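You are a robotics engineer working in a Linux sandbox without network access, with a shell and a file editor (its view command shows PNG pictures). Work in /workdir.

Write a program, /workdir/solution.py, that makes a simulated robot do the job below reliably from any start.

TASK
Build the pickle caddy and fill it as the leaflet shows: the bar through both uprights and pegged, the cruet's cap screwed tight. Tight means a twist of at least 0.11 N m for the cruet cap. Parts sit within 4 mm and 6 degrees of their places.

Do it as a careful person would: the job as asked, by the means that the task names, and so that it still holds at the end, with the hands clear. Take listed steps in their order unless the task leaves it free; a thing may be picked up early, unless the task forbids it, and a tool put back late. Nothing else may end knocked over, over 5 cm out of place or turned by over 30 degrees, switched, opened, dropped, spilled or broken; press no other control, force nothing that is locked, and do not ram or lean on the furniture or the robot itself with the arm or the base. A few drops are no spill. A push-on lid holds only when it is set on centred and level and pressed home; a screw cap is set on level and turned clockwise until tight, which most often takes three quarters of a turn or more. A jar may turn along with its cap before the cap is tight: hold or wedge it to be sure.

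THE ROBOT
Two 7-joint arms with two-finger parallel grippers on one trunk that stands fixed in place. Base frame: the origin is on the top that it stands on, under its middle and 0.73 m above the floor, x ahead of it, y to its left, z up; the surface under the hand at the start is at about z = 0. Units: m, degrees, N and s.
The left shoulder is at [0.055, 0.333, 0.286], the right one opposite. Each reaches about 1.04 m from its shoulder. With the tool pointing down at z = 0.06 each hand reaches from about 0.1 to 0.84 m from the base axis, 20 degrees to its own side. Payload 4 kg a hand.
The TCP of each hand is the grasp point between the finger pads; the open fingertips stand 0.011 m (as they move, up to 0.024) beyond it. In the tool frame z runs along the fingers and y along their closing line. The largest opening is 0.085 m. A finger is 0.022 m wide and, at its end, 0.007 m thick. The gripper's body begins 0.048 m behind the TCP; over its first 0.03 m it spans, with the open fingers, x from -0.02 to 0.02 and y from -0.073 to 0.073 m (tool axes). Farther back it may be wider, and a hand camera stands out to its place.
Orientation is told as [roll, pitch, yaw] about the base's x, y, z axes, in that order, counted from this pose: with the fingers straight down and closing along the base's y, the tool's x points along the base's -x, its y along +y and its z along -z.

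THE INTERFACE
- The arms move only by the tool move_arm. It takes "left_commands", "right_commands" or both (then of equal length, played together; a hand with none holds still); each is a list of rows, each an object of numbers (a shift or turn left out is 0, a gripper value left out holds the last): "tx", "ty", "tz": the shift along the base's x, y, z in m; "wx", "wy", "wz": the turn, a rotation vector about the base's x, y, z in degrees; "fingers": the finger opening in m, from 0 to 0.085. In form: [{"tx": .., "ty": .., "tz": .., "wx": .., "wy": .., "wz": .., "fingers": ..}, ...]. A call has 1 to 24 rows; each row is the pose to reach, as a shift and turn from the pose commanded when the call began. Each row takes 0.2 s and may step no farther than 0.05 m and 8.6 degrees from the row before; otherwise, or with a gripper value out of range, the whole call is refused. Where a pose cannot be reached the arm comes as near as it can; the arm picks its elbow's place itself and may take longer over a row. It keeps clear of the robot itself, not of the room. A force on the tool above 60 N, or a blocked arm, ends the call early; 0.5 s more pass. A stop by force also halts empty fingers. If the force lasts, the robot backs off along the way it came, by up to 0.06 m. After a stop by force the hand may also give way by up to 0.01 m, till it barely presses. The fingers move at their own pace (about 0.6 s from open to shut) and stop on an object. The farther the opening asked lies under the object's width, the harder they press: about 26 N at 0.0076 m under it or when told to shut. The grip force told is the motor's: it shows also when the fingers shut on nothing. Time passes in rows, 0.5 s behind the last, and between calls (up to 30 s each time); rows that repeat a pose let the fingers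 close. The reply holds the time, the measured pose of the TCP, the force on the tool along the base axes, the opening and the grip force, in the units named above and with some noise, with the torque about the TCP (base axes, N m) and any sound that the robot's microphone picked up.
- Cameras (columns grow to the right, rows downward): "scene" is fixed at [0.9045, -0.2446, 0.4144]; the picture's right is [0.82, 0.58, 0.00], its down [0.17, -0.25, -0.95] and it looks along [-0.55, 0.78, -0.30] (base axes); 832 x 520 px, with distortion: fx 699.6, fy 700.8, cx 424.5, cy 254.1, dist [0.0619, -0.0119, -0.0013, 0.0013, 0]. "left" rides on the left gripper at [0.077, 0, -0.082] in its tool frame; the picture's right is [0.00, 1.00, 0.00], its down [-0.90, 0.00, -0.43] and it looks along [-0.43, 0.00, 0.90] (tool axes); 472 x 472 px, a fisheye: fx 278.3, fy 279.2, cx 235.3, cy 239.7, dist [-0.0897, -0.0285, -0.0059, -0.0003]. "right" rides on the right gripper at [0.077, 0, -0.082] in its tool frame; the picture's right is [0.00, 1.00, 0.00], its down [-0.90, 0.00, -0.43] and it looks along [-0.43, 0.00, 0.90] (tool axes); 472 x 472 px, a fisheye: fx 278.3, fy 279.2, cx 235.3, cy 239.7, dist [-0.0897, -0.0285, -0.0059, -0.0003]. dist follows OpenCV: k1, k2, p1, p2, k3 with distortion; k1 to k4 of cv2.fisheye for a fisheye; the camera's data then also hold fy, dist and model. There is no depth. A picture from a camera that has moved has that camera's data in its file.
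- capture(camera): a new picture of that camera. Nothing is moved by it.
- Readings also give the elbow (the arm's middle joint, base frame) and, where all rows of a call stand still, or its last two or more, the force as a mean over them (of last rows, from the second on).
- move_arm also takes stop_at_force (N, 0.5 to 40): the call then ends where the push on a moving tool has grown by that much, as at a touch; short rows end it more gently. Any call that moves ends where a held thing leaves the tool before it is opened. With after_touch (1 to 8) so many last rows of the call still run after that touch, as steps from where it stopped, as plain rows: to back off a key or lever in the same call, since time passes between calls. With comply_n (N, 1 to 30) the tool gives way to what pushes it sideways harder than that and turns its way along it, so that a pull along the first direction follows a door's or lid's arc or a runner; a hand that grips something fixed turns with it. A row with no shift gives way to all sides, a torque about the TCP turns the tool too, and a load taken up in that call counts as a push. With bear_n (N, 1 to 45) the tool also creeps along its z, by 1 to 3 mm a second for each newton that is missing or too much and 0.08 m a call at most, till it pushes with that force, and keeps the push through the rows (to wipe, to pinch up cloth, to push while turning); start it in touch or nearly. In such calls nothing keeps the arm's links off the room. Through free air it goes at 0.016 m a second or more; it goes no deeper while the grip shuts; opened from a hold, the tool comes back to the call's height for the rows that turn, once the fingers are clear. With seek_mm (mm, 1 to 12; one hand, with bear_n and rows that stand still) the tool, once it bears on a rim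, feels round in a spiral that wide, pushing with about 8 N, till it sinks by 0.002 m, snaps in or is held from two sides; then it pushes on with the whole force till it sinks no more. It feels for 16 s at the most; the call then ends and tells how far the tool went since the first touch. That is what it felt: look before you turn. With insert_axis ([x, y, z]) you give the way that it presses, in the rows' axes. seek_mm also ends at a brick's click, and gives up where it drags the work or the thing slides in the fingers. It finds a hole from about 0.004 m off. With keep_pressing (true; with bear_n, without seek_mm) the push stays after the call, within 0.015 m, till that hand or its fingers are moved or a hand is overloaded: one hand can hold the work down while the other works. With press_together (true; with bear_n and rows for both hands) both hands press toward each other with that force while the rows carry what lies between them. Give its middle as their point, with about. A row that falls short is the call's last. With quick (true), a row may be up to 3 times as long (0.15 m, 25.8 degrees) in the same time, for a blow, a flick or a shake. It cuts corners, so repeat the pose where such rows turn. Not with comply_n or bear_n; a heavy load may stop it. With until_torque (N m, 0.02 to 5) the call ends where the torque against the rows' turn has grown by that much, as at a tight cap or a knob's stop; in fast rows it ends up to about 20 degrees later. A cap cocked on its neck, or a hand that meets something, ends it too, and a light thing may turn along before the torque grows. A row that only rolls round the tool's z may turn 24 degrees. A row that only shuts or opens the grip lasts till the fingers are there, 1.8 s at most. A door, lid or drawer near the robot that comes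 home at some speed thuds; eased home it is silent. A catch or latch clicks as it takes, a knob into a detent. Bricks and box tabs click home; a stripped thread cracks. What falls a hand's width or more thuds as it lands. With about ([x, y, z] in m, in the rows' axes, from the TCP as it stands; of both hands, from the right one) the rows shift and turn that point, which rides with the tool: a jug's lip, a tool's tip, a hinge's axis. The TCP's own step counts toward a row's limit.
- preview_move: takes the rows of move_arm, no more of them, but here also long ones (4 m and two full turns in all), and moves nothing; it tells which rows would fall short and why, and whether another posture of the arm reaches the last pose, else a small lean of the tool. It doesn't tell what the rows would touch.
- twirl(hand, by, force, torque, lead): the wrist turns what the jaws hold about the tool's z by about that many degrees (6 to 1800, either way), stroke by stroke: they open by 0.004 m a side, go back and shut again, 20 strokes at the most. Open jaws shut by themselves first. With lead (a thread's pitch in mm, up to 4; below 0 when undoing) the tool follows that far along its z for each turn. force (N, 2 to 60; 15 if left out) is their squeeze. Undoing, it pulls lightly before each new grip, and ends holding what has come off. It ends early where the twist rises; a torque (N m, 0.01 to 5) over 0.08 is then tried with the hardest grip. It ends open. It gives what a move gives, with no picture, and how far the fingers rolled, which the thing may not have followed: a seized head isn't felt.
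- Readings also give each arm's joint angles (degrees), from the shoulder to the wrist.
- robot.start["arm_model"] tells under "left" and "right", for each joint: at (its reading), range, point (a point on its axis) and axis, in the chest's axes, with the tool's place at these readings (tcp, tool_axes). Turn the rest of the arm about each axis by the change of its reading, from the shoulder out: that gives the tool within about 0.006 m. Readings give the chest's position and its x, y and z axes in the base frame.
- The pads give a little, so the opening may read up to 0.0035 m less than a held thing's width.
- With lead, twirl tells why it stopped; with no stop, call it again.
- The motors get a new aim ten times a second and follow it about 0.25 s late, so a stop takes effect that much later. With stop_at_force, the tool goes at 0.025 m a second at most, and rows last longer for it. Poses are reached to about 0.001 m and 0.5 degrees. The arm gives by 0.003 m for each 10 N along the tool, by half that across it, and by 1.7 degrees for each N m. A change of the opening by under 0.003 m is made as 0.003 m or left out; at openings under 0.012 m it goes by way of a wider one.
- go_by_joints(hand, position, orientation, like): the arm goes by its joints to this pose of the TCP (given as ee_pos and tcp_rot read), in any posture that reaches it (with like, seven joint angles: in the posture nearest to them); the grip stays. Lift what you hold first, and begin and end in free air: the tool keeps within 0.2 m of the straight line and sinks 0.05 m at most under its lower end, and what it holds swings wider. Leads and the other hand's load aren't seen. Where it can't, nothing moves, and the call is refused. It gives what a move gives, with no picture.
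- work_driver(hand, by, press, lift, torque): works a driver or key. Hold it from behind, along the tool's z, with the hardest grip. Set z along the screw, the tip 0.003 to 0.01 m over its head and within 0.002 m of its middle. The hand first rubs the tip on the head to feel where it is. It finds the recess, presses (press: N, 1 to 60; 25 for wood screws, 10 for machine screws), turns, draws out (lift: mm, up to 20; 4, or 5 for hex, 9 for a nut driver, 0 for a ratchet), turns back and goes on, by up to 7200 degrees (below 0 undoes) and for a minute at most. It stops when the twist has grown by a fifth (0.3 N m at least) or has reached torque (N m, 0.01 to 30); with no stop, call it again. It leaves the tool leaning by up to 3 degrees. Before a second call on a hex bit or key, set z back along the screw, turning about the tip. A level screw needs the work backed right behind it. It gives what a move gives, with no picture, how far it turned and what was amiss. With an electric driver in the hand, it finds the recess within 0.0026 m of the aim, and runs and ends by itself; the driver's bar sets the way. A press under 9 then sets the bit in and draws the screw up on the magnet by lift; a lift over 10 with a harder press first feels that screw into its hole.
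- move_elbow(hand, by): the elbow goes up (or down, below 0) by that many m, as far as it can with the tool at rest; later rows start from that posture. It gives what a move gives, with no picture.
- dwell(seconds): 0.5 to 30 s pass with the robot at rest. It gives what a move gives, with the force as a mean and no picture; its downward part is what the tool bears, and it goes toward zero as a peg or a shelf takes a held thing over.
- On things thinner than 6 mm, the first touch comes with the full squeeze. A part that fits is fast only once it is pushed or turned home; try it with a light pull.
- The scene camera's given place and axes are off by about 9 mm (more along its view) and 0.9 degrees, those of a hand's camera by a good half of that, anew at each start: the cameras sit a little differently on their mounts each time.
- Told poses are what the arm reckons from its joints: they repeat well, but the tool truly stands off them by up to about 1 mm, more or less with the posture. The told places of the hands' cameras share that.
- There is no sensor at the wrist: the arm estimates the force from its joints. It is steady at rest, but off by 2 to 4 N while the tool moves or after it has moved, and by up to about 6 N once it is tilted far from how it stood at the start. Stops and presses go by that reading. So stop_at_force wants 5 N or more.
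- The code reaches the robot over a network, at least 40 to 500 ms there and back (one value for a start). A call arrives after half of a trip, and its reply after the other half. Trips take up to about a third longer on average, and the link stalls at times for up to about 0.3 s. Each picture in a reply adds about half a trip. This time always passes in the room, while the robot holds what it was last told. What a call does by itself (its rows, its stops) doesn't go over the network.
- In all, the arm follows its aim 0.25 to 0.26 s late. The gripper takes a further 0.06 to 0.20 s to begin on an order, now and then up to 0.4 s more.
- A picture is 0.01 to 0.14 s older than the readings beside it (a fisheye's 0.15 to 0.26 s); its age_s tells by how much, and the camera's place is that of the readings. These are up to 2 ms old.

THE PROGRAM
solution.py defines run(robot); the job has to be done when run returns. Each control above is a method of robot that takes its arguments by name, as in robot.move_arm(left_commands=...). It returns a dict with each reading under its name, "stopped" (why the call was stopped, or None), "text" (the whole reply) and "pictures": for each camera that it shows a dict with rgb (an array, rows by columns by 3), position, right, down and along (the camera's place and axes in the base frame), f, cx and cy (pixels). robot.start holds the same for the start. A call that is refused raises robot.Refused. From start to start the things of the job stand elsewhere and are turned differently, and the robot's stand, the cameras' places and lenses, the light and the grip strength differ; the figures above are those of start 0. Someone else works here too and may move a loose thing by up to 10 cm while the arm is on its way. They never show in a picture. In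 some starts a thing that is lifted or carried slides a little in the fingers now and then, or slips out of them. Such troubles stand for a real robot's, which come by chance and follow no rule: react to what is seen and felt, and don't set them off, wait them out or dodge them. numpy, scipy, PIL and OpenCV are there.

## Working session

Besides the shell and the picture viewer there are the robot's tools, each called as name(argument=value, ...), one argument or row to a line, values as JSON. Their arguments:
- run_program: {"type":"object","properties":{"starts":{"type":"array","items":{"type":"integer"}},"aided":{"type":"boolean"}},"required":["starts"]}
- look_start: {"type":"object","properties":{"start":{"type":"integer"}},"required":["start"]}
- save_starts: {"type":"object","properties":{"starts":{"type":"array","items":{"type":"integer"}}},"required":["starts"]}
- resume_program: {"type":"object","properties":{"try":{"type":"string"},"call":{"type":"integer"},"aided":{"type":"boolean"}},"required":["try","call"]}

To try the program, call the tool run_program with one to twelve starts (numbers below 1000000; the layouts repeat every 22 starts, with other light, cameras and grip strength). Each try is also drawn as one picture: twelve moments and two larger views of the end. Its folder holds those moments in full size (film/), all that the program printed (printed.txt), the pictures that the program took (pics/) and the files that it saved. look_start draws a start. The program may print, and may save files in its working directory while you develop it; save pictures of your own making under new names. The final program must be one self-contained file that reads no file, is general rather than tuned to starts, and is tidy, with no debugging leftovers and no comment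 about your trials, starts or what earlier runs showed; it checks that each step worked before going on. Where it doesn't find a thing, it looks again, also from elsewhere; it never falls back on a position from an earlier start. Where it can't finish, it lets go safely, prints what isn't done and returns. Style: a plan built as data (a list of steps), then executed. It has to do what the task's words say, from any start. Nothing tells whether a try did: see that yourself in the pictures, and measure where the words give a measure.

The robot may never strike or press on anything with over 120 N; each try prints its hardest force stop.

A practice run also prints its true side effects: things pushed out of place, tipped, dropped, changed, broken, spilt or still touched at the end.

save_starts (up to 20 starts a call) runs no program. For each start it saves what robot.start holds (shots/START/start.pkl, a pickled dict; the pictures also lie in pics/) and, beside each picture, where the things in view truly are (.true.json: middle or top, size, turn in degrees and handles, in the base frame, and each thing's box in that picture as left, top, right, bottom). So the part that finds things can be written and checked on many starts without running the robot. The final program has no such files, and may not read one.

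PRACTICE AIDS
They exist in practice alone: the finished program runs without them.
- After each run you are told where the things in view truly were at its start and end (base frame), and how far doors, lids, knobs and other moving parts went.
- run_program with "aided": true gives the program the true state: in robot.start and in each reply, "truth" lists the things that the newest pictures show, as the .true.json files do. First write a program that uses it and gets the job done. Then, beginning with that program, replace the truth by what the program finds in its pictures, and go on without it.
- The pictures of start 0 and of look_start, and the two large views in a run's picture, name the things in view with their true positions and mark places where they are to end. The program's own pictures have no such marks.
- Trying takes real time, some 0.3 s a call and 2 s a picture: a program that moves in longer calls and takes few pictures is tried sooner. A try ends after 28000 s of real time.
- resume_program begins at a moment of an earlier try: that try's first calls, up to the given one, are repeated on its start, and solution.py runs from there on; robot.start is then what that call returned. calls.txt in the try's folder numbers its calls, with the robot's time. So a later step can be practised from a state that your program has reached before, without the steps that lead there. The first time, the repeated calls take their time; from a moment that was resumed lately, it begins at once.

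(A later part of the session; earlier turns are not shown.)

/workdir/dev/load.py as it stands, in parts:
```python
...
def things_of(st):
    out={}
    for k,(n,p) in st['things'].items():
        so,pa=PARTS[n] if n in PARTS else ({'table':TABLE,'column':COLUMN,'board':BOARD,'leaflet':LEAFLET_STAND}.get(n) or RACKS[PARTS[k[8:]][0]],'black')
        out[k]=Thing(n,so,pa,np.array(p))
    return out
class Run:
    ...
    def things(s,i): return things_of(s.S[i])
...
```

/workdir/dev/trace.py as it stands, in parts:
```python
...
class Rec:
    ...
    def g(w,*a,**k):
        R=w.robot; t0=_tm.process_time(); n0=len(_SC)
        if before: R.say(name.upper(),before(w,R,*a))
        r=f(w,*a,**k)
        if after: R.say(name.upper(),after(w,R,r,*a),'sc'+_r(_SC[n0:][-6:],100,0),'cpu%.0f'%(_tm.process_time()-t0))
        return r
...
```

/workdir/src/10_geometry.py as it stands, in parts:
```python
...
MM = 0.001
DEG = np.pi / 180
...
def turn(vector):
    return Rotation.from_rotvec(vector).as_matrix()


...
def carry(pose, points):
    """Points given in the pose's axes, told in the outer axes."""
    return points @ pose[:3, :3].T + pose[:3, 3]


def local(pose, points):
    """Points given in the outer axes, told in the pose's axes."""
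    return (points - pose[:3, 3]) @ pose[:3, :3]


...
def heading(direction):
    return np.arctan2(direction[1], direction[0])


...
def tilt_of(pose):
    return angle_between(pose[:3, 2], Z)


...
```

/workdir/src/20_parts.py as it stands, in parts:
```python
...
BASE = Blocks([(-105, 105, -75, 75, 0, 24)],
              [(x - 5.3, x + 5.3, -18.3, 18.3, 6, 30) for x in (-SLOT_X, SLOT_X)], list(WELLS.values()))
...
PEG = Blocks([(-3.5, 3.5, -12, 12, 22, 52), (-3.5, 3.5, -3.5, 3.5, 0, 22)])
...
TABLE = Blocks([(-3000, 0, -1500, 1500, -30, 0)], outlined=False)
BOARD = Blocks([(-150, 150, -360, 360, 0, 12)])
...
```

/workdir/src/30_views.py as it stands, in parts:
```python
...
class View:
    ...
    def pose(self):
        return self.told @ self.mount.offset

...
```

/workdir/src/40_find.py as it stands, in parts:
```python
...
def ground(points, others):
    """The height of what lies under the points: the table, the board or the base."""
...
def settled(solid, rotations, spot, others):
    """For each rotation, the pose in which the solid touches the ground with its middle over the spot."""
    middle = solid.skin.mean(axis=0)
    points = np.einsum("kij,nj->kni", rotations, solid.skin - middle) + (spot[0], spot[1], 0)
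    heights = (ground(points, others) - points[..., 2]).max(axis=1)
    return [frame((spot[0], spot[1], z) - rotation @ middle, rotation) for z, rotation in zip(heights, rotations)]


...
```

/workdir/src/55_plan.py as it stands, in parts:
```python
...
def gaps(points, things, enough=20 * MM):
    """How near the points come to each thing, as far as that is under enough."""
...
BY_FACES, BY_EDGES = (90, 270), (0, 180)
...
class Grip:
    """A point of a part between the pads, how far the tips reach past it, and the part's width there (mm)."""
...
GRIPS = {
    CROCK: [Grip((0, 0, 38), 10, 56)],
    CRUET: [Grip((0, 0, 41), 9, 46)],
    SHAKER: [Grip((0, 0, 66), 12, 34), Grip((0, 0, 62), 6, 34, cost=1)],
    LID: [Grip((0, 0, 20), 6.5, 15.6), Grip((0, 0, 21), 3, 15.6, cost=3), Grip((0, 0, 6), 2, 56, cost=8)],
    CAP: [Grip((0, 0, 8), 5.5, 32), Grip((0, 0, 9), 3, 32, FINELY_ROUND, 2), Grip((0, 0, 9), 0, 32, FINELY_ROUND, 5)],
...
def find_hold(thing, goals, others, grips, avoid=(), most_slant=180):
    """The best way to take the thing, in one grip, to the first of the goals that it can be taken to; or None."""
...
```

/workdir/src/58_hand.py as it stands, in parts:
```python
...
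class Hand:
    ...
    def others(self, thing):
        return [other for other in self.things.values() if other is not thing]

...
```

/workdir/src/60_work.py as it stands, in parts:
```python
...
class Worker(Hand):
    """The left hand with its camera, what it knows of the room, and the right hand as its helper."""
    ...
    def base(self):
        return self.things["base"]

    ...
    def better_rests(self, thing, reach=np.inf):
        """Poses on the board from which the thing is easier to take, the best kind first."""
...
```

View /tmp/a.png

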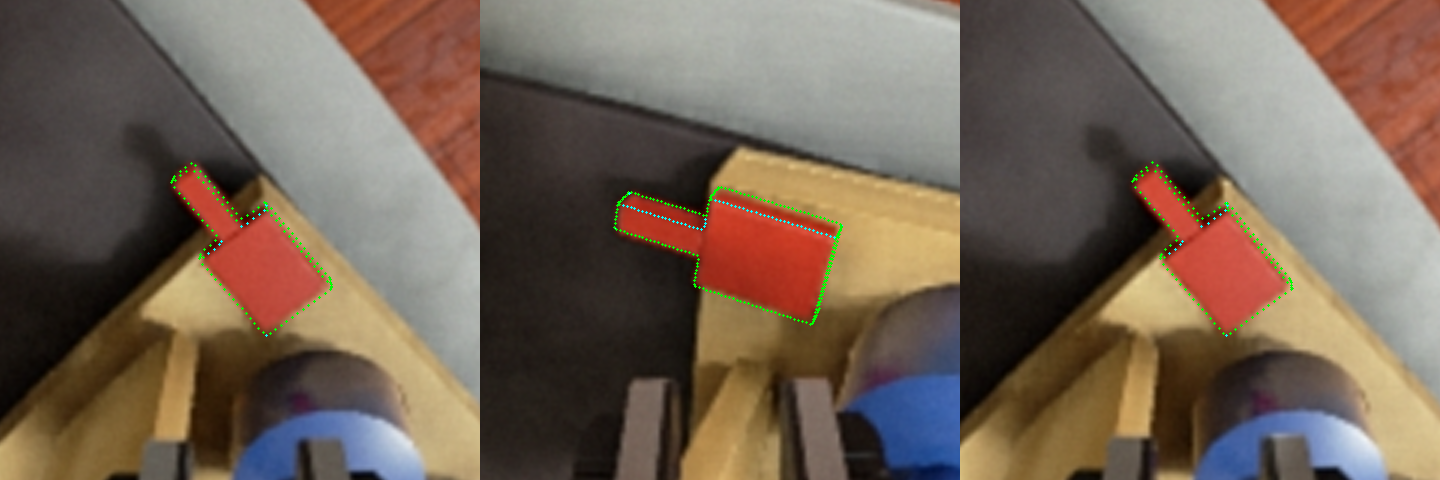

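```bash
cd /workdir; cat src/40_find.py
```

```text
# ---------------------------------------------------------------- finding things

MAP_CELL = 3 * MM
BASE_AREA = np.array([[-0.12], [0.12]])


def ground(points, others):
    """The height of what lies under the points: the table, the board or the base."""
    height = np.zeros(points.shape[:-1])
    for slab in (other for other in others if other.solid in (BOARD, BASE)):
        over = np.all(np.abs(local(slab.pose, points)[..., :2]) < slab.solid.high[:2], axis=-1)
        height[over] = np.maximum(height[over], slab.pose[2, 3] + slab.solid.high[2])
    return height


def settled(solid, rotations, spot, others):
    """For each rotation, the pose in which the solid touches the ground with its middle over the spot."""
    middle = solid.skin.mean(axis=0)
    points = np.einsum("kij,nj->kni", rotations, solid.skin - middle) + (spot[0], spot[1], 0)
    heights = (ground(points, others) - points[..., 2]).max(axis=1)
    return [frame((spot[0], spot[1], z) - rotation @ middle, rotation) for z, rotation in zip(heights, rotations)]


def landed(thing, others):
    """The pose in which the thing ends if it falls straight down."""
    pose, fall = thing.pose, -2 * MM * Z
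    while pose[2, 3] > 0 and gaps(carry(pose, thing.solid.skin) + fall, others).min() > -1.5 * MM:
        pose = shifted(pose, fall)
    return pose


def propped(solid, rotation, spot, others):
    """The lowest pose of a flat solid over the spot, where it may lean on an edge."""
    leans = np.array(list(itertools.product(np.arange(-16, 17, 2), np.arange(-16, 17, 2), [0])))
    poses = settled(solid, Rotation.from_rotvec(leans * DEG).as_matrix() @ rotation, spot, others)
    return min(poses, key=lambda pose: carry(pose, solid.skin.mean(axis=0))[2])


def plain_rests(solid):
    """The poses in which a solid stands or lies on the board."""
    if solid is BOARD:
        return [frame()]
    rotations = [np.eye(3)]
    if solid in (CRUET, SHAKER, UPRIGHT, PEG):
        rotations.append(turn(90 * DEG * Y))
    return [shifted(pose, BOARD_TOP * Z) for pose in settled(solid, np.array(rotations), (0, 0), [])]


def round_rests(solid, spot, others):
    """The poses in which a round solid over that spot tips no further."""
    poses = []
    for yaw in spread(0, np.pi, 18 * DEG):
        rotations = Rotation.from_rotvec(np.radians(np.arange(0, 360, 6))[:, None] * level(yaw)).as_matrix()
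        ring = settled(solid, rotations, spot, others)
        heights = np.array([carry(pose, solid.skin.mean(axis=0))[2] for pose in ring])
        lowest = np.min([np.roll(heights, k) for k in (-2, -1, 1, 2)], axis=0)
        poses += [pose for pose, stays in zip(ring, heights < lowest + 0.3 * MM) if stays]
    return poses


def telling_pixels(view, paint, others):
    """The pixels that show neither the hand, nor a known part, nor the floor beyond the table."""
    mask = view.past_hand.copy()
    for other in others:
        if other.solid is TABLE:
            mask *= 1 - view.paint("brown red") * (view.table_x > other.pose[0, 3] - 2 * MM)
        elif other.solid is BASE and other.paint != paint:
            continue
        elif other.name in PARTS and (other.centre - view.eye) @ view.pose[:3, 2] > 50 * MM:
            cv2.fillConvexPoly(mask, view.hull(other.skin), 0)
    return mask


def paint_map(views, masks, paint, points):
    """How well each point suits the paint, as a mean over the views."""
    total, weight = 0.0, 2.0
    for view, mask in zip(views, masks):
        pixels = view.pixels(points)
        seen = view.shows(pixels) * sample(mask, pixels) / np.maximum(norm(points - view.eye), 0.3) ** 2
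        total, weight = total + seen * sample(view.paint(paint), pixels), weight + seen
    return (total / weight).astype(np.float32)


def map_cells(area):
    xs, ys = np.meshgrid(*(np.arange(low, high, MAP_CELL) for low, high in area.T), indexing="ij")
    return np.stack([xs, ys, 0 * xs], axis=-1)


def table_edge(views, board):
    """The x at which the grey of the table ends in front of the board."""
    cells = map_cells(board.centre[:2] + np.array([[0.16, -0.36], [0.4, 0.36]]))
    grey = np.median(paint_map(views, [view.past_hand for view in views], "grey", cells), axis=1)
    return cells[np.argmax(np.cumsum(grey - 0.5)), 0, 0]


def leaflet_pose(views, board):
    """Where the leaflet leans behind the board."""
    feet = [(board.centre[0] - behind * MM, board.centre[1] + aside * MM, 0)
            for behind in (160, 180, 200) for aside in range(-150, 151, 25)]
    trials = [Thing("leaflet", LEAFLET, "grey", frame(foot, turn(LEAFLET_SLOPE * Y))) for foot in feet]
    return best((fit(trial, views, at_rest(trial), (), (9, 6, 4, 2.5, 2)), trial.pose) for trial in trials)[1]


def footprint_kernel(points):
    """Weights that reward paint just within the points' hull and punish it just outside."""
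    half = int(norm(points).max() / MAP_CELL) + 7
    inside = np.zeros((2 * half + 1, 2 * half + 1), np.uint8)
    hull = cv2.convexHull(np.rint(16 * (points[:, ::-1] / MAP_CELL + half)).astype(np.int32))
    cv2.fillConvexPoly(inside, hull, 1, shift=4)
    brush = cv2.getStructuringElement(cv2.MORPH_ELLIPSE, (11, 11))
    outer, inner = cv2.dilate(inside, brush) - inside, inside - cv2.erode(inside, brush)
    return (inner / inner.sum() - 0.85 * outer / outer.sum()).astype(np.float32)


def guesses(thing, views, area, others, count, floors=(TABLE, BOARD)):
    """Rough poses at which the paint seen from above suits the thing's footprint, best first."""
    cells, masks = map_cells(area), [telling_pixels(view, thing.paint, others) for view in views]
    cells[..., 2] = np.maximum(ground(cells, [other for other in others if other.solid in floors]) - BOARD_TOP, 0)
    solid, found = thing.solid, []
    for rest in plain_rests(solid):
        skin = carry(rest, solid.skin)
        low, high = np.percentile(skin[:, 2], (50, 85))
        image = np.minimum(*(paint_map(views, masks, thing.paint, cells + height * Z) for height in (low, high)))
        outline = skin[(skin[:, 2] > low - 15 * MM) & (skin[:, 2] < high + 15 * MM)]
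        step = min(30 * DEG, 8 * MM / norm(outline[:, :2]).max())
        yaws = np.arange(-np.pi / 2, np.pi / 2, step)
        if solid.round and tilt_of(rest) < DEG:
            yaws = yaws[:1]
        scores = np.array([cv2.filter2D(image, -1, footprint_kernel((outline @ turn(yaw * Z).T)[:, :2]),
                                        borderType=cv2.BORDER_REPLICATE) for yaw in yaws])
        peaks = scores.max(axis=0)
        for other in (other for other in others if other.solid not in floors):
            near = norm((cells - other.centre)[..., :2]) < other.solid.radius + 30 * MM
            peaks[near] *= other.distance(cells[near] + low * Z) > 0.7 * solid.high[:2].min()
        for _ in range(count):
            cell = np.unravel_index(peaks.argmax(), peaks.shape)
            found.append((peaks[cell], frame(cells[cell], turn(yaws[scores[:, cell[0], cell[1]].argmax()] * Z)) @ rest))
            peaks[norm(cells - cells[cell]) < min(solid.radius * 1.3, 60 * MM)] = 0
    found.sort(key=lambda guess: -guess[0])
    return [pose for score, pose in found[:count] if score > max(0.06, 0.4 * found[0][0])]


def outline_guesses(thing, views, base, count=12):
    """Rough poses on the base at which the edges seen there suit the outline of a flat thing, whatever its paint."""
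    rest = shifted(plain_rests(thing.solid)[-1], BASE.high[2] * Z)
    outline = carry(rest, thing.solid.lines[0])
    outline = outline[outline[:, 2] > outline[:, 2].max() - MM]
    cells, half = map_cells(base.centre[:2] + BASE_AREA), int(norm(outline[:, :2]).max() / MAP_CELL) + 1
    image, found = paint_map(views, [view.past_hand for view in views], "edge", cells + outline[0, 2] * Z), []
    for yaw in spread(0, 2 * np.pi, 3 * DEG):
        spots = (outline @ turn(yaw * Z).T)[:, :2] / MAP_CELL
        kernel = np.histogram2d(*spots.T, bins=np.arange(-half - 0.5, half + 1))[0]
        scores = cv2.filter2D(image, -1, kernel - cv2.GaussianBlur(kernel, (0, 0), 2), borderType=cv2.BORDER_CONSTANT)
        found.append((scores.max(), frame(cells.reshape(-1, 3)[scores.argmax()], turn(yaw * Z)) @ rest))
    return [pose for _, pose in sorted(found, key=lambda guess: -guess[0])[:count]]


def best_views(views, point, count=4):
    """The nearest views that show the point."""
    def shows(view):
        pixel = view.pixels(point[None])
        return view.shows(pixel)[0] and sample(view.past_hand, pixel)[0] > 0.5

    return sorted(filter(shows, views), key=lambda view: norm(view.eye - point))[:count]


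class Cover:
    """Tells for a pose how well a thing's silhouettes cover its paint and nothing else."""

    def __init__(self, thing, views, others):
        self.thing, self.views, self.images = thing, views, []
        for view in views:
            paint, distance = view.paint(thing.paint), norm(thing.centre - view.eye)
            image = (paint - 0.45) * view.past_hand
            for other in others:
                if other.name in PARTS and (other.centre - view.eye) @ view.pose[:3, 2] > 30 * MM:
                    within = cv2.fillConvexPoly(np.zeros_like(paint), view.hull(other.skin), 1) > 0
                    if within.any() and paint[within].mean() > 0.5:
                        image[within] = 0
            self.images.append(image * distance ** 2)

    def __call__(self, pose):
        total, points = 0.0, carry(pose, self.thing.solid.skin[::3])
        for view, image in zip(self.views, self.images):
            hull = view.hull(points)
            left, top = np.maximum(hull.min(axis=0)[0], 0)
            right, bottom = hull.max(axis=0)[0] + 1
            patch = image[top:max(bottom, top), left:max(right, left)]
            if patch.size:
                total += np.sum(patch * cv2.fillConvexPoly(np.zeros_like(patch), hull - (left, top), 1))
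        return total

    def slid(self, pose):
        """The pose, shifted over the ground to where it covers best."""
        for step in np.array([8, 6, 4, 2.5, 1.5]) * MM:
            pose = max([pose] + [shifted(pose, step * level(way)) for way in spread(0, 2 * np.pi, 61 * DEG)], key=self)
        return pose

    def freed(self, pose):
        """The pose, shifted and turned in any way to where it covers best."""
        solid, score = self.thing.solid, self(pose)
        for step in np.array([12, 12, 8, 8, 8, 5, 5, 5, 3, 3, 3, 2, 2]) * MM:
            for way in np.vstack([np.eye(6), -np.eye(6)]) * step:
                trial = shifted(turned(pose, turn(way[3:] / solid.radius), carry(pose, solid.middle)), way[:3])
                score, pose = best([(score, pose), (self(trial), trial)])
        return pose


def ways_to_lie(thing, views, others, thorough):
    """The poses near the thing's rough one that are worth a close fit."""
    solid, middle = thing.solid, thing.solid.skin.mean(axis=0)
    spot = carry(thing.pose, middle)
    if solid is BOARD:
        return [thing.pose]
    cover = Cover(thing, views, others)
    if not solid.round:
        yaws = (0, 180) if solid is BASE or tilt_of(thing.pose) > DEG else (0, 60, 120) if solid is PEG else (0,)
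        rotations = np.array([turn(yaw * DEG * Z) @ thing.pose[:3, :3] for yaw in yaws])
        if solid is BAR:
            rotations = np.array([turn(heading(thing.pose[:3, 0]) * Z) @ turn(roll * DEG * X) for roll in (0, 90)])
        poses = settled(solid, rotations, spot, [other for other in others if other.solid is BOARD])
        if solid in RACKS and tilt_of(thing.pose) > 45 * DEG:
            poses += [cover.slid(propped(solid, rotation, spot, others)) for rotation in rotations]
        return poses
    spot = carry(cover.slid(frame((spot[0], spot[1], ground(spot[None], others)[0]))), middle)
    chosen = [frame((spot[0], spot[1], ground(spot[None], others)[0]))]
    rests = sorted(round_rests(solid, spot, others), key=cover, reverse=True)
    count, fineness = (20, 0.4 * DEG) if thorough else (2, DEG)
    for low, high, apart in ((5, 45, 12), (45, 110, 50), (110, 181, 40))[:2 if solid in (CROCK, CRUET) else 3]:
        kind = []
        for pose in (pose for pose in rests if low < tilt_of(pose) / DEG < high):
            if len(kind) < count and all(angle_between(pose[:3, 2], other[:3, 2]) > apart * fineness for other in kind):
                kind.append(pose)
        chosen += kind + [pose @ frame(2 * middle, turn(np.pi * X)) for pose in kind if solid is SHAKER and low == 45]
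    return chosen[:1] + [cover.slid(pose) for pose in chosen[1:]]


def at_rest(thing):
    """How far a thing that rests in about this pose may differ from it."""
    if thing.solid in (BASE, BOARD, LEAFLET, BAR):
        return Belief(thing.pose, (20, 20, 0.01), (0.01, 0.01, 10))
    if not thing.solid.round and tilt_of(thing.pose) < 3 * DEG:
        return Belief(turned(thing.pose, swing(thing.pose[:3, 2], Z), thing.centre), (8, 8, 0.2), (0.4, 0.4, 15))
    if not thing.solid.round and abs(thing.pose[2, 0]) > np.cos(1.5 * DEG):
        return Belief(thing.pose, (8, 8, 0.2), (0.4, 0.4, 15))
    if tilt_of(thing.pose) < DEG or (abs(tilt_of(thing.pose) - 90 * DEG) < DEG and thing.solid in (CRUET, SHAKER)):
        return Belief(thing.pose, (8, 8, 0.05), (0.02, 0.02, 15))
    return Belief(thing.pose, (8, 8, 1.5), (5, 5, 15))


def match(thing, views, others, thorough=False):
    """Fits the thing from a rough pose, whichever way it lies; tells how well that went, and the pose."""
    reaches = (9, 6, 4, 2.5, 2)
    if thing.solid not in (BASE, BOARD):
        views, reaches = best_views(views, thing.centre), (6, 4, 2.5, 2)
    trials = [thing.at(pose) for pose in ways_to_lie(thing, views, others, thorough)]
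    results = [(fit(trial, views, at_rest(trial), others, reaches) - 0.25 * wrong_marks(trial, views, others),
                trial.pose) for trial in trials]
    return max(results, key=lambda result: result[0] - 0.04 * (tilt_of(result[1]) > DEG) - 0.03 * tilt_of(result[1]))


def search(thing, views, others, area, count=3, thorough=False):
    """Fits of the thing in the area, as pairs of how well it fits and its pose, best first."""
    results = [match(thing.at(pose), views, others, thorough) for pose in guesses(thing, views, area, others, count)]
    return sorted(results, key=lambda result: -result[0])


def search_base(thing, views, others, base):
    """Fits of the thing where it may have come to rest on the base."""
    if thing.paint != base.paint:
        poses = guesses(thing, views, base.centre[:2] + BASE_AREA, others, 2, (TABLE, BOARD, BASE))
        poses = [pose for pose in poses if base.distance(pose[:3, 3]) < 25 * MM]
        return [match(thing.at(pose), views, others, True) for pose in poses]
    middle = thing.solid.skin.mean(axis=0)
    trials = [thing.at(propped(thing.solid, pose[:3, :3], carry(pose, middle), others))
              for pose in outline_guesses(thing, views, base)]
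    return [(fit(trial, views, at_rest(trial), others), trial.pose) for trial in trials]


def tumbled(thing, views, others):
    """Fits a thing that may lean on anything and be turned in any way; tells how well that went, and the pose."""
    solid, cover, starts, results = thing.solid, Cover(thing, views, others), [], []
    centre = carry(cover.freed(thing.pose), solid.middle)
    poses = [frame(centre - rotation @ solid.middle, rotation) for rotation in Rotation.random(600, 0).as_matrix()]
    poses = [pose for pose in poses if solid not in (CROCK, CRUET) or tilt_of(pose) < 100 * DEG]
    for pose in [thing.pose] + sorted(poses, key=cover, reverse=True):
        angles = (gap_between(aligned(thing.at(pose), other), pose)[1] for other in starts)
        if len(starts) < 24 and all(angle > 25 * DEG for angle in angles):
            starts.append(pose)
    for pose in starts:
        trial = thing.at(cover.freed(pose))
        score = fit(trial, views, Belief(trial.pose, (8, 8, 8), (15, 15, 15)), others, (8, 6, 4, 2.5, 2))
        unfounded = abs(gaps(trial.skin, others).min())
        score -= 0.25 * wrong_marks(trial, views, others) + 0.3 * ramp(unfounded, 2 * MM, 10 * MM)
        edges = sum(len(Outline(view, trial, others)) for view in views)
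        results.append(((score - 0.25) * np.sqrt(edges) - 0.3 * tilt_of(trial.pose), (score, trial.pose)))
    return best(results)[1]


def missing(thing, view, others):
    """Whether the view shows none of the thing's paint where the thing should be in plain sight."""
    points = carry(thing.pose, thing.solid.skin[::max(1, len(thing.solid.skin) // 60)])
    points = points[view.shows(view.pixels(points)) & (norm(points - view.eye) < 0.45)]
    pixels = view.pixels(points[~view.hidden(points, view.hand + others, 3 * MM)])
    return len(pixels) > 35 and sample(view.paint(thing.paint), pixels).mean() < 0.1
```

```bash
cd /workdir; cat src/30_views.py src/35_fit.py; cat dev/drop.py; cat dev/mkres.py
```

```text
# ---------------------------------------------------------------- pictures

def ramp(value, zero, one):
    return np.clip((value - zero) / (one - zero), 0, 1)


def band(value, a, b, c, d):
    return ramp(value, a, b) * ramp(value, d, c)


# How well a pixel suits each paint, by its hue (degrees), saturation and value.
PAINTS = {
    "red": lambda h, s, v: band(h, -22, -12, 9, 14) * ramp(s, 0.35, 0.55) * ramp(v, 0.12, 0.25),
    "brown": lambda h, s, v: band(h, 2, 9, 28, 36) * ramp(s, 0.2, 0.36) * band(v, 0.04, 0.1, 0.75, 0.95),
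    "teak": lambda h, s, v: band(h, 8, 14, 30, 35) * ramp(s, 0.28, 0.42) * ramp(v, 0.15, 0.3),
    "wood": lambda h, s, v: band(h, 24, 31, 62, 72) * band(s, 0.1, 0.2, 0.74, 0.86) * ramp(v, 0.2, 0.35),
    "yellow": lambda h, s, v: band(h, 28, 36, 60, 70) * ramp(s, 0.58, 0.72) * ramp(v, 0.15, 0.3),
    "blue": lambda h, s, v: band(h, -165, -152, -122, -108) * ramp(s, 0.25, 0.42) * ramp(v, 0.05, 0.12),
    "cream": lambda h, s, v: band(h, 10, 28, 65, 90) * band(s, 0.03, 0.07, 0.26, 0.34) * ramp(v, 0.3, 0.5),
    "white": lambda h, s, v: ramp(s, 0.18, 0.11) * ramp(v, 0.85, 1.2),
    "grey": lambda h, s, v: ramp(s, 0.4, 0.25),
    "dark": lambda h, s, v: ramp(v, 0.45, 0.25),
    "black": lambda h, s, v: ramp(s, 0.45, 0.3) * ramp(v, 0.75, 0.55),
    "edge": lambda h, s, v: ramp(cv2.morphologyEx(v - s, cv2.MORPH_GRADIENT, np.ones((3, 3))), 0.03, 0.12),
}


class Mount:
    """How the hand camera truly sits, against where it is told to sit."""

    def __init__(self):
        self.offset = np.eye(4)


class View:
    """One picture of the hand camera."""

    def __init__(self, picture, tool, opening, mount):
        axes = Rotation.from_matrix(np.array([picture["right"], picture["down"], picture["along"]]).T)
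        self.told, self.mount, self.tool = frame(picture["position"], axes.as_matrix()), mount, tool
        self.focal = np.array([picture["f"], picture["fy"]])
        self.middle = np.array([picture["cx"], picture["cy"]])
        self.lens = np.r_[1, picture["dist"]]
        boxes = hand_boxes(opening)
        self.hand = [Thing("hand", Blocks(part, outlined=False), pose=tool)
                     for part in (boxes[0:4:2], boxes[1:4:2], boxes[4:14:2], boxes[5:14:2], boxes[14:15])]
        self.rgb = np.asarray(picture["rgb"], np.uint8)
        smooth = cv2.GaussianBlur(self.rgb.astype(np.float32), (0, 0), 0.7)
        smooth = smooth / self._table_colour(smooth)
        hue, sat, light = cv2.split(cv2.cvtColor(smooth, cv2.COLOR_RGB2HSV))
        self.tones = (hue + 180) % 360 - 180, sat, light
        red, green, blue = cv2.split(smooth)
        self.shades = cv2.merge([(red + green + blue) / 3, 0.8 * (red - green), 0.6 * (green - blue)])
        self._paints = {}
        self.past_hand = np.ones(self.rgb.shape[:2], np.float32)
        for box in boxes[:15]:
            corners = np.array(list(itertools.product(*np.reshape(box, (3, 2))))) * MM
            cv2.fillConvexPoly(self.past_hand, self.hull(carry(tool, corners)), 0)
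        self.past_hand = cv2.erode(self.past_hand, np.ones((15, 15)))

    @staticmethod
    def _table_colour(image):
        pixels = image[:image.shape[0] * 2 // 3:3, ::3].reshape(-1, 3)
        top = pixels.max(axis=1)
        grey = pixels[(top - pixels.min(axis=1) < 0.2 * top) & (top > 110) & (top < 250)]
        if len(grey) < 100:
            return np.full(3, 200, np.float32)
        cast = np.median(grey / grey.mean(axis=1, keepdims=True), axis=0)
        return (cast * max(160, np.percentile(grey.mean(axis=1), 65))).astype(np.float32)

    @property
    def pose(self):
        return self.told @ self.mount.offset

    @property
    def eye(self):
        return self.pose[:3, 3]

    def paint(self, names):
        """For each pixel, how well its colour suits one of those paints."""
        if names not in self._paints:
            suits = np.max([PAINTS[name](*self.tones) for name in names.split()], axis=0)
            self._paints[names] = suits.astype(np.float32)
        return self._paints[names]

    def _bend(self, angle):
        return angle * np.polynomial.polynomial.polyval(angle * angle, self.lens)

    def lens_pixels(self, seen):
        off_axis = np.maximum(np.hypot(seen[..., 0], seen[..., 1]), 1e-9)
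        angle = np.arctan2(off_axis, seen[..., 2])
        bent = self._bend(np.minimum(angle, 1.15)) + np.maximum(angle - 1.15, 0)
        return seen[..., :2] * (bent / off_axis)[..., None] * self.focal + self.middle

    def pixels(self, points):
        return self.lens_pixels(local(self.pose, points))

    def hull(self, points):
        return cv2.convexHull(np.rint(self.pixels(points)).astype(np.int32))

    def rays(self, pixels):
        flat = (np.asarray(pixels, float) - self.middle) / self.focal
        angles = np.linspace(0, 1.15, 200)
        angle = np.interp(norm(flat), self._bend(angles), angles)[..., None]
        return np.concatenate([unit(flat) * np.sin(angle), np.cos(angle)], axis=-1) @ self.pose[:3, :3].T

    def table_x(self):
        """For each pixel, the x at which its ray meets the table's level."""
        rays = self.rays(np.indices(self.rgb.shape[1::-1]).T)
        return self.eye[0] - rays[..., 0] * self.eye[2] / np.minimum(rays[..., 2], -0.05)

    def shows(self, pixels):
        size = np.array(self.rgb.shape[1::-1])
        return np.all((pixels > 4) & (pixels < size - 5), axis=-1) & (norm((pixels - self.middle) / self.focal) < 0.88)

    def hidden(self, points, things, margin=0.0):
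        """Which points lie behind one of the things, or within the margin of doing so."""
        result = np.zeros(len(points), bool)
        for thing in things:
            starts, eye = local(thing.pose, points), local(thing.pose, self.eye)
            sights = eye - starts
            result |= thing.solid.cuts(starts, unit(sights), MM + 2 * margin, norm(sights), 0.15 * MM - margin)
        return result


def sample(image, pixels):
    """The image's values at an array of pixel positions."""
    flat = np.asarray(pixels, np.float32).reshape(-1, pixels.shape[-2], 2)
    values = cv2.remap(image, flat, None, cv2.INTER_LINEAR, borderMode=cv2.BORDER_REPLICATE)
    return values.reshape(pixels.shape[:-1] + image.shape[2:])


# ---------------------------------------------------------------- fitting shapes to pictures

MOST_SWELL = 0.8


class Outline:
    """The edges of a thing that one view should show."""

    def __init__(self, view, thing, others=()):
        self.view, self.thing = view, thing
        eye = local(thing.pose, view.eye)
        pixel = norm(eye - thing.solid.middle) / view.focal[0]
        points, tangents = thing.solid.edges(eye, max(MM, 2 * pixel, thing.solid.radius / 70))
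        for things, margin in (([], 0), ([thing], 0), (view.hand, 1.2 * MM), (others, 0.5 * MM + pixel)):
            placed = carry(thing.pose, points)
            keep = ~view.hidden(placed, things, margin) if things else view.shows(view.pixels(placed))
            points, tangents = points[keep], tangents[keep]
        sight = unit(points - eye)
        across = np.cross(tangents, sight)
        keep = norm(across) > 0.25
        self.points, sight, across = points[keep], sight[keep], unit(across[keep])
        ahead, behind = (thing.solid.cuts(self.points + side * 1.5 * pixel * across, sight, -1, 1) for side in (1, -1))
        self.rim = ahead != behind
        self.outward = np.where((ahead & ~behind)[:, None], -across, across)
        self.swell = 0.0

    def __len__(self):
        return len(self.points)

    def search(self, reach):
        """Looks for each point's edge within so many pixels; keeps its place and how clear it is."""
        view, pose = self.view, self.thing.pose
        pixels = view.pixels(carry(pose, self.points))
        self.normals = unit(view.pixels(carry(pose, self.points + MM * self.outward)) - pixels)
        pixels = pixels + self.swell * self.rim[:, None] * self.normals
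        steps = np.arange(-reach - 3, reach + 3.1, 0.5)
        lines = pixels[:, None] + steps[:, None] * self.normals[:, None]
        beside = self.normals[:, None, ::-1] * (0.8, -0.8)
        shades = (sample(view.shades, lines + beside) + sample(view.shades, lines - beside)) / 2
        slope = norm(shades[:, 2:] - shades[:, :-2])
        strength = slope[:, 5:-5]
        peaks = (strength >= slope[:, 4:-6]) & (strength > slope[:, 6:-4])
        paint = sample(view.paint(self.thing.paint), lines)
        within, beyond = (paint[:, :-12] + paint[:, 2:-10]) / 2, (paint[:, 12:] + paint[:, 10:-2]) / 2
        suits = np.where(self.rim[:, None], within * (1 - 0.55 * beyond), 0.7 * np.maximum(within, beyond))
        clear = peaks * strength ** 2 / (strength ** 2 + 0.025 ** 2) * (0.2 + 0.8 * suits)
        favour = (0.6 + 0.4 * strength / (strength + 0.1)) * np.exp(-0.7 * (steps[6:-6] / reach) ** 2)
        rows, chosen = np.arange(len(self)), np.argmax(clear * favour, axis=1)
        a, b, c = (slope[rows, chosen + 5 + k] for k in (-1, 0, 1))
        self.offsets = steps[chosen + 6] + 0.25 * np.clip((c - a) / np.maximum(2 * b - a - c, 1e-9), -2, 2)
        self.found = pixels + self.offsets[:, None] * self.normals
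        self.clear = clear[rows, chosen]

    def equations(self, spread_px):
        """Weighted misses, and how they change with the thing's pose, its rim's swell and the camera's mount."""
        view, camera = self.view, self.view.pose
        placed = carry(self.thing.pose, self.points)
        seen = local(camera, placed)
        pixels = view.lens_pixels(seen)
        slopes = np.stack([np.sum((view.lens_pixels(seen + 1e-5 * axis) - pixels) * self.normals, axis=1) / 1e-5
                           for axis in (X, Y, Z)], axis=1)
        misses = np.sum((self.found - pixels) * self.normals, axis=1) - self.swell * self.rim
        weights = np.sqrt(self.clear / (1 + (misses / spread_px) ** 2) ** 2)
        outer = slopes @ camera[:3, :3].T
        changes = np.c_[outer, np.cross(placed - self.thing.centre, outer), self.rim, -slopes, -np.cross(seen, slopes)]
        return weights * misses, weights[:, None] * changes


@dataclass
class Belief:
    """How far a thing may lie from a pose: shifts (mm) of its middle or of a pivot, and turns (degrees)."""
    pose: np.ndarray
    shifts: tuple = (20, 20, 20)
    turns: tuple = (30, 30, 30)
    axes: np.ndarray = field(default_factory=lambda: np.eye(3))
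    pivot: np.ndarray = None

    def equations(self, thing):
        pivot = carry(self.pose, thing.solid.middle) if self.pivot is None else self.pivot
        moved = carry(thing.pose, local(self.pose, pivot))
        misses = np.r_[pivot - moved, turn_vector(self.pose[:3, :3] @ thing.pose[:3, :3].T)]
        changes = np.eye(6)
        changes[:3, 3:] = np.cross(np.eye(3), moved - thing.centre).T
        leeway = np.r_[np.multiply(self.shifts, MM), np.multiply(self.turns, DEG)]
        weights = np.kron(np.eye(2), self.axes.T) / leeway[:, None]
        return weights @ misses, weights @ changes


def fit(thing, views, belief=None, others=(), reaches=(6, 4, 2.5, 2), mount=None):
    """Moves the thing (and the mount, if given) till its edges lie on those in the views.

    Glare makes a bright thing look a little larger than it is, so its rim may swell or shrink.
    """
    belief, swell = belief or Belief(thing.pose), 0.0
    for number, reach in enumerate(reaches):
        if number == 0 or reaches[number - 1] > 2.6:
            outlines = [o for o in (Outline(view, thing, others) for view in views) if len(o) > 3]
        for outline in outlines:
            outline.swell = swell
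            outline.search(reach)
        for _ in range(2):
            misses, changes = belief.equations(thing)
            equations = [(misses, np.c_[changes, np.zeros((6, 7))]), ([-swell * reach], reach * np.eye(13)[6:7])]
            equations += [outline.equations(0.45 * reach) for outline in outlines]
            if mount is not None:
                leeway = np.repeat([5 * MM, DEG], 3)
                equations.append((-np.r_[mount.offset[:3, 3], turn_vector(mount.offset[:3, :3])] / leeway,
                                  np.eye(13)[7:] / leeway[:, None]))
            misses, changes = (np.concatenate(part) for part in zip(*equations))
            step = np.linalg.lstsq(changes[:, :7 if mount is None else 13], misses, rcond=None)[0]
            thing.pose = shifted(turned(thing.pose, turn(step[3:6]), thing.centre), step[:3])
            swell = float(np.clip(swell + step[6], -MOST_SWELL, MOST_SWELL))
            for outline in outlines:
                outline.swell = swell
            if mount is not None:
                mount.offset = mount.offset @ frame(step[7:10], turn(step[10:]))
    return agreement(outlines)


def best(results):
    """Of results that begin with a score, the one that scores highest."""
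    return max(results, key=lambda result: result[0])


def agreement(outlines):
    """The share of the outlines' points that lie on a fitting edge; inner edges count less."""
    met, total = 0.0, 8.0
    for outline in outlines:
        outline.search(2)
        weights = np.where(outline.rim, 1.0, 0.35)
        met += np.sum(weights * np.minimum(outline.clear / 0.55, 1) * np.exp(-(outline.offsets / 1.1) ** 2))
        total += weights.sum()
    return met / total


def marks_facing(thing, eye):
    """The thing's marks that face the eye: where each is, its paint, and how squarely it faces."""
    marks = [(carry(thing.pose, np.multiply(point, MM)), thing.pose[:3, :3] @ facing, paint)
             for point, facing, paint in MARKS.get(thing.solid, ())]
    marks = [(point, paint, facing @ unit(eye - point)) for point, facing, paint in marks]
    return [mark for mark in marks if mark[2] > 0.3]


def wrong_marks(thing, views, others):
    """The share of the thing's marks in sight that do not show their paint."""
    wrong, total = 0.0, 0.1
    for view in views:
        for point, paint, squareness in marks_facing(thing, view.eye):
            pixel = view.pixels(point[None])
            if view.shows(pixel)[0] and not view.hidden(point[None], view.hand + others, MM)[0]:
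                wrong += squareness ** 2 * (1 - sample(view.paint(paint), pixel)[0])
                total += squareness ** 2
    return wrong / total




# ---- dev only: let parts fall on the way, to practise the recovery
_RNG=[]; _DROPPED=set(); _DROP_P=0.33
_carry_to=Hand.carry_to
def _carry_drop(self,tool):
    R=_ROBOT[0]
    if not _RNG: _RNG.append(np.random.default_rng(int(np.asarray(R.start['pictures']['left']['rgb']).sum())))
    rng=_RNG[0]; name=self.load.name
    if self.arm.side!='left' or name in _DROPPED or rng.random()>_DROP_P: return _carry_to(self,tool)
    _DROPPED.add(name); play=self.arm.play; n=[0]
    def dropping(poses,opening=None,**o):
        n[0]+=1
        if n[0]<2: return play(poses,opening,**o)
        self.arm.play=play; k=int(rng.integers(1,len(poses)+1)); k0=max(0,k-6)
        if k0: play(poses[:k0])
        rows=line(self.arm.pose,poses[k0])+poses[k0+1:k+1]; rows+=rows[-1:]
        cmd=self.arm._commands(rows,None)
        for r in cmd['left_commands'][-3:]: r['fingers']=min(0.085,(self.grip.width+6)*MM)
        self.arm.note(R.move_arm(**cmd)); R.say('DROP',name,'row',k,'of',len(poses),_r(self.arm.pose[:3,3]))
        self.arm.set_opening(max(0,self.grip.width-8)*MM); return False
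    self.arm.play=dropping
    try: return _carry_to(self,tool)
    finally: self.arm.play=play
Hand.carry_to=_carry_drop
PLAN[7]=replace(PLAN[7],action=put_in,place=(0,0,68.5),push=TOUCH)
_FAILED=set(); _co=carry_out
def carry_out(w,step):
    needs={step.on}|({'upright 1','upright 2'} if step.part=='bar' else set())
    if needs&_FAILED or not _co(w,step,4):
        _FAILED.add(step.part); print('GAVE UP',step.part)
        if not needs&_FAILED: w.withdraw()
    return True
def review(w): return []
"""mkres.py RUN STEPNAME [laststep] [extra.py]: builds solution.py that goes on from that step of that run; prints the call number"""
import sys,pickle,glob,subprocess,numpy as np
def states(run):
    f=open(sorted(glob.glob(f'/workdir/runs/{run}*/states.pkl'))[0],'rb'); out={}
    while True:
        try: k,v=pickle.load(f); out[k]=v
        except EOFError: return out
def plain(x):
    if isinstance(x,np.ndarray): return np.round(x,7).tolist()
    if isinstance(x,dict): return {k:plain(v) for k,v in x.items()}
    if isinstance(x,(tuple,list)): return tuple(plain(v) for v in x)
    if isinstance(x,np.generic): return x.item()
    return x
run,name=sys.argv[1:3]; last=sys.argv[3] if len(sys.argv)>3 else 'peg 2'
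S=states(run); k=[k for k in S if isinstance(k,tuple) and k[1]==name][0]
open('/workdir/dev/_res.py','w').write(f'''
_ST={plain(S[k])!r}
def _main(robot):
    if robot.start['t']<1: return _run(robot)
    w=Worker(robot); _restore(w,_ST)
    if '_exp' in globals(): return _exp(w,robot)
    for step in PLAN:
        if step.part not in w.seats or step.part=={name!r}:
            if not carry_out(w,step): break
        if step.part=={last!r}: break
    if 'peg 2' in w.seats: print('review',[s.part for s in review(w)])
    w.withdraw()
''')
subprocess.run(['/workdir/build.sh','dev/trace.py','dev/_res.py']+sys.argv[4:]); print('call',k[2])
```

```bash
cd /workdir/dev; export OMP_NUM_THREADS=1 OPENBLAS_NUM_THREADS=1; cat > t36.py <<'EOF'
"""peg hold feasibility round the full caddy"""
from load import *
run=sys.argv[1]; R=Run(run); key=[k for k in R.S if isinstance(k,tuple) and k[1]=='peg 1'][0]; T=things_of(R.S[key])
w=Worker.__new__(Worker); w.things=T; w.failed_takes=[]; w.seats={}; w.load=None
peg=T['peg 1']; base=T['base']; rng=np.random.default_rng(1)
G0=GRIPS[PEG]
G1=[Grip((0,0,z),2,7,BY_EDGES,10) for z in (8,)]+[Grip((0,0,z),2,7,BY_FACES,10) for z in (8,)]
G2=[Grip((0,0,z),d,24,BY_EDGES,11) for z,d in ((48,2),(30,2))]
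def can(G):
    return find_hold(peg,list(w.better_rests(peg))[:3],w.others(peg),G)
if run=='031_start62':
    peg.pose=R.things(563)['peg 1'].pose; h=can(G0+G1); print('actual',h and (h.grip,h.cost,180-tilt_of(h.take)/DEG))
n=0; res=[]
while n<int(sys.argv[2]):
    spot=carry(base.pose,np.r_[rng.uniform(-1,1,2)*(0.150,0.120),0]); rot=turn(rng.uniform(0,6.28)*Z)@turn(90*DEG*Y)
    oth=w.others(peg); pose=settled(PEG,np.array([rot]),spot,oth)[0]; sk=carry(pose,PEG.skin); g=ground(sk,oth)
    if gaps(sk,[o for o in oth if o.solid not in (BOARD,BASE,TABLE)]).min()<0.5*MM: continue
    if ground(spot[None],oth)[0]<g.max(): continue
    peg.pose=pose; n+=1; t0=time.time()
    a=can(G0); b=None if a else can(G1); c=None if a or b else can(G2)
    res.append('ok' if a else 'G1' if b else 'G2' if c else '--')
    if not a: print(res[-1],np.round(local(base.pose,peg.centre)*1e3),'head',round(heading(base.pose[:3,:3].T@pose[:3,2])/DEG),'world',np.round(peg.centre*1e3),'%.1fs'%(time.time()-t0),flush=True)
print({k:res.count(k) for k in set(res)})
EOF
timeout 500 python3 t36.py 031_start62 80
```

```text
actual None
G1 [  1. 111.   4.] head -42 world [298. 642.  15.] 1.6s
-- [133. -48.   4.] head 58 world [446. 785.  15.] 2.0s
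G2 [-141.   57.    3.] head 100 world [361. 504.  15.] 3.2s
-- [-54.  69.  28.] head 15 world [343. 590.  40.] 5.2s
-- [-86. -57.  27.] head 176 world [471. 568.  40.] 5.2s
-- [139.  51.   4.] head 101 world [347. 784.  15.] 4.0s
-- [-139.    4.    3.] head 71 world [414. 510.  15.] 3.5s
-- [ 6.  2. 28.] head 177 world [405. 655.  40.] 4.4s
-- [ 89. -73.  28.] head -165 world [475. 743.  40.] 4.7s
G1 [ -65. -121.   -9.] head 138 world [533. 592.   4.] 3.1s
-- [-141.   44.    3.] head -123 world [374. 505.  15.] 4.7s
-- [101.  90.   4.] head 143 world [310. 743.  15.] 2.3s
-- [-79.  66.  27.] head -18 world [348. 565.  40.] 2.9s
-- [ 103. -104.   -9.] head -157 world [504. 759.   4.] 2.8s
-- [-2. 68. 28.] head 12 world [340. 643.  40.] 5.6s
-- [136. -24.   4.] head 12 world [422. 786.  15.] 3.4s
-- [ -5. 113.   4.] head 9 world [296. 636.  15.] 3.4s
G1 [ 118. -117.   -9.] head 15 world [516. 775.   4.] 1.7s
-- [153. -56.   4.] head -149 world [452. 805.  15.] 2.9s
-- [34. 71. 28.] head 133 world [335. 678.  40.] 2.9s
-- [-139.  -76.   -9.] head -25 world [494. 516.   4.] 4.0s
-- [139.  69.   4.] head 148 world [329. 783.  15.] 2.2s
-- [-60. -97.  -9.] head 172 world [509. 596.   4.] 3.3s
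-- [126.  32.   4.] head -52 world [367. 772.  15.] 2.6s
-- [94. 71. 28.] head -125 world [330. 738.  40.] 2.3s
G2 [  74. -102.   -9.] head -34 world [505. 730.   4.] 2.4s
-- [143.  -9.   4.] head -153 world [406. 792.  15.] 4.5s
-- [-132.  -31.    3.] head 108 world [448. 519.  15.] 3.4s
-- [135.  33.   4.] head 116 world [366. 782.  15.] 4.7s
G1 [ -38. -108.   -9.] head 136 world [519. 619.   4.] 1.5s
-- [ 77. -89.  -9.] head -164 world [491. 732.   4.] 2.0s
-- [-92. -65.  27.] head 84 world [479. 562.  40.] 1.9s
-- [-89.  67.  27.] head 6 world [348. 555.  40.] 2.4s
G2 [ 103. -106.   -9.] head -156 world [507. 759.   4.] 2.7s
G2 [ 96. 100.   4.] head 145 world [302. 738.  15.] 2.1s
G1 [134.  78.   4.] head -102 world [320. 777.  15.] 2.0s
-- [143. -23.   4.] head 14 world [421. 793.  15.] 2.4s
-- [-105.  -56.   27.] head 57 world [472. 549.  40.] 5.8s
-- [-6. 70. 28.] head 137 world [339. 638.  40.] 3.3s
G1 [-103.  102.    3.] head -38 world [314. 539.  15.] 1.4s
-- [-104.   50.   27.] head 48 world [365. 542.  40.] 5.1s
G1 [-67. 111.   4.] head 1 world [302. 574.  15.] 3.0s
G1 [ 68. 111.   4.] head -180 world [292. 708.  15.] 2.8s
G1 [-147.  -81.   -9.] head 18 world [499. 508.   4.] 3.4s
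G1 [127.  92.   4.] head -45 world [307. 769.  15.] 1.7s
-- [-139.  -80.   -9.] head 176 world [498. 516.   4.] 2.0s
G2 [ 151. -109.   -8.] head -157 world [505. 807.   4.] 3.1s
G1 [134.  95.   4.] head 163 world [303. 775.  15.] 2.0s
-- [ -2. 104.   4.] head -10 world [304. 639.  15.] 3.0s
G2 [112.  97.   4.] head 133 world [303. 754.  15.] 2.6s
G1 [147.  57.   4.] head -155 world [340. 792.  15.] 2.6s
G1 [ -43. -102.   -9.] head 140 world [513. 613.   4.] 2.0s
{'--': 33, 'G2': 6, 'G1': 13, 'ok': 28}
```

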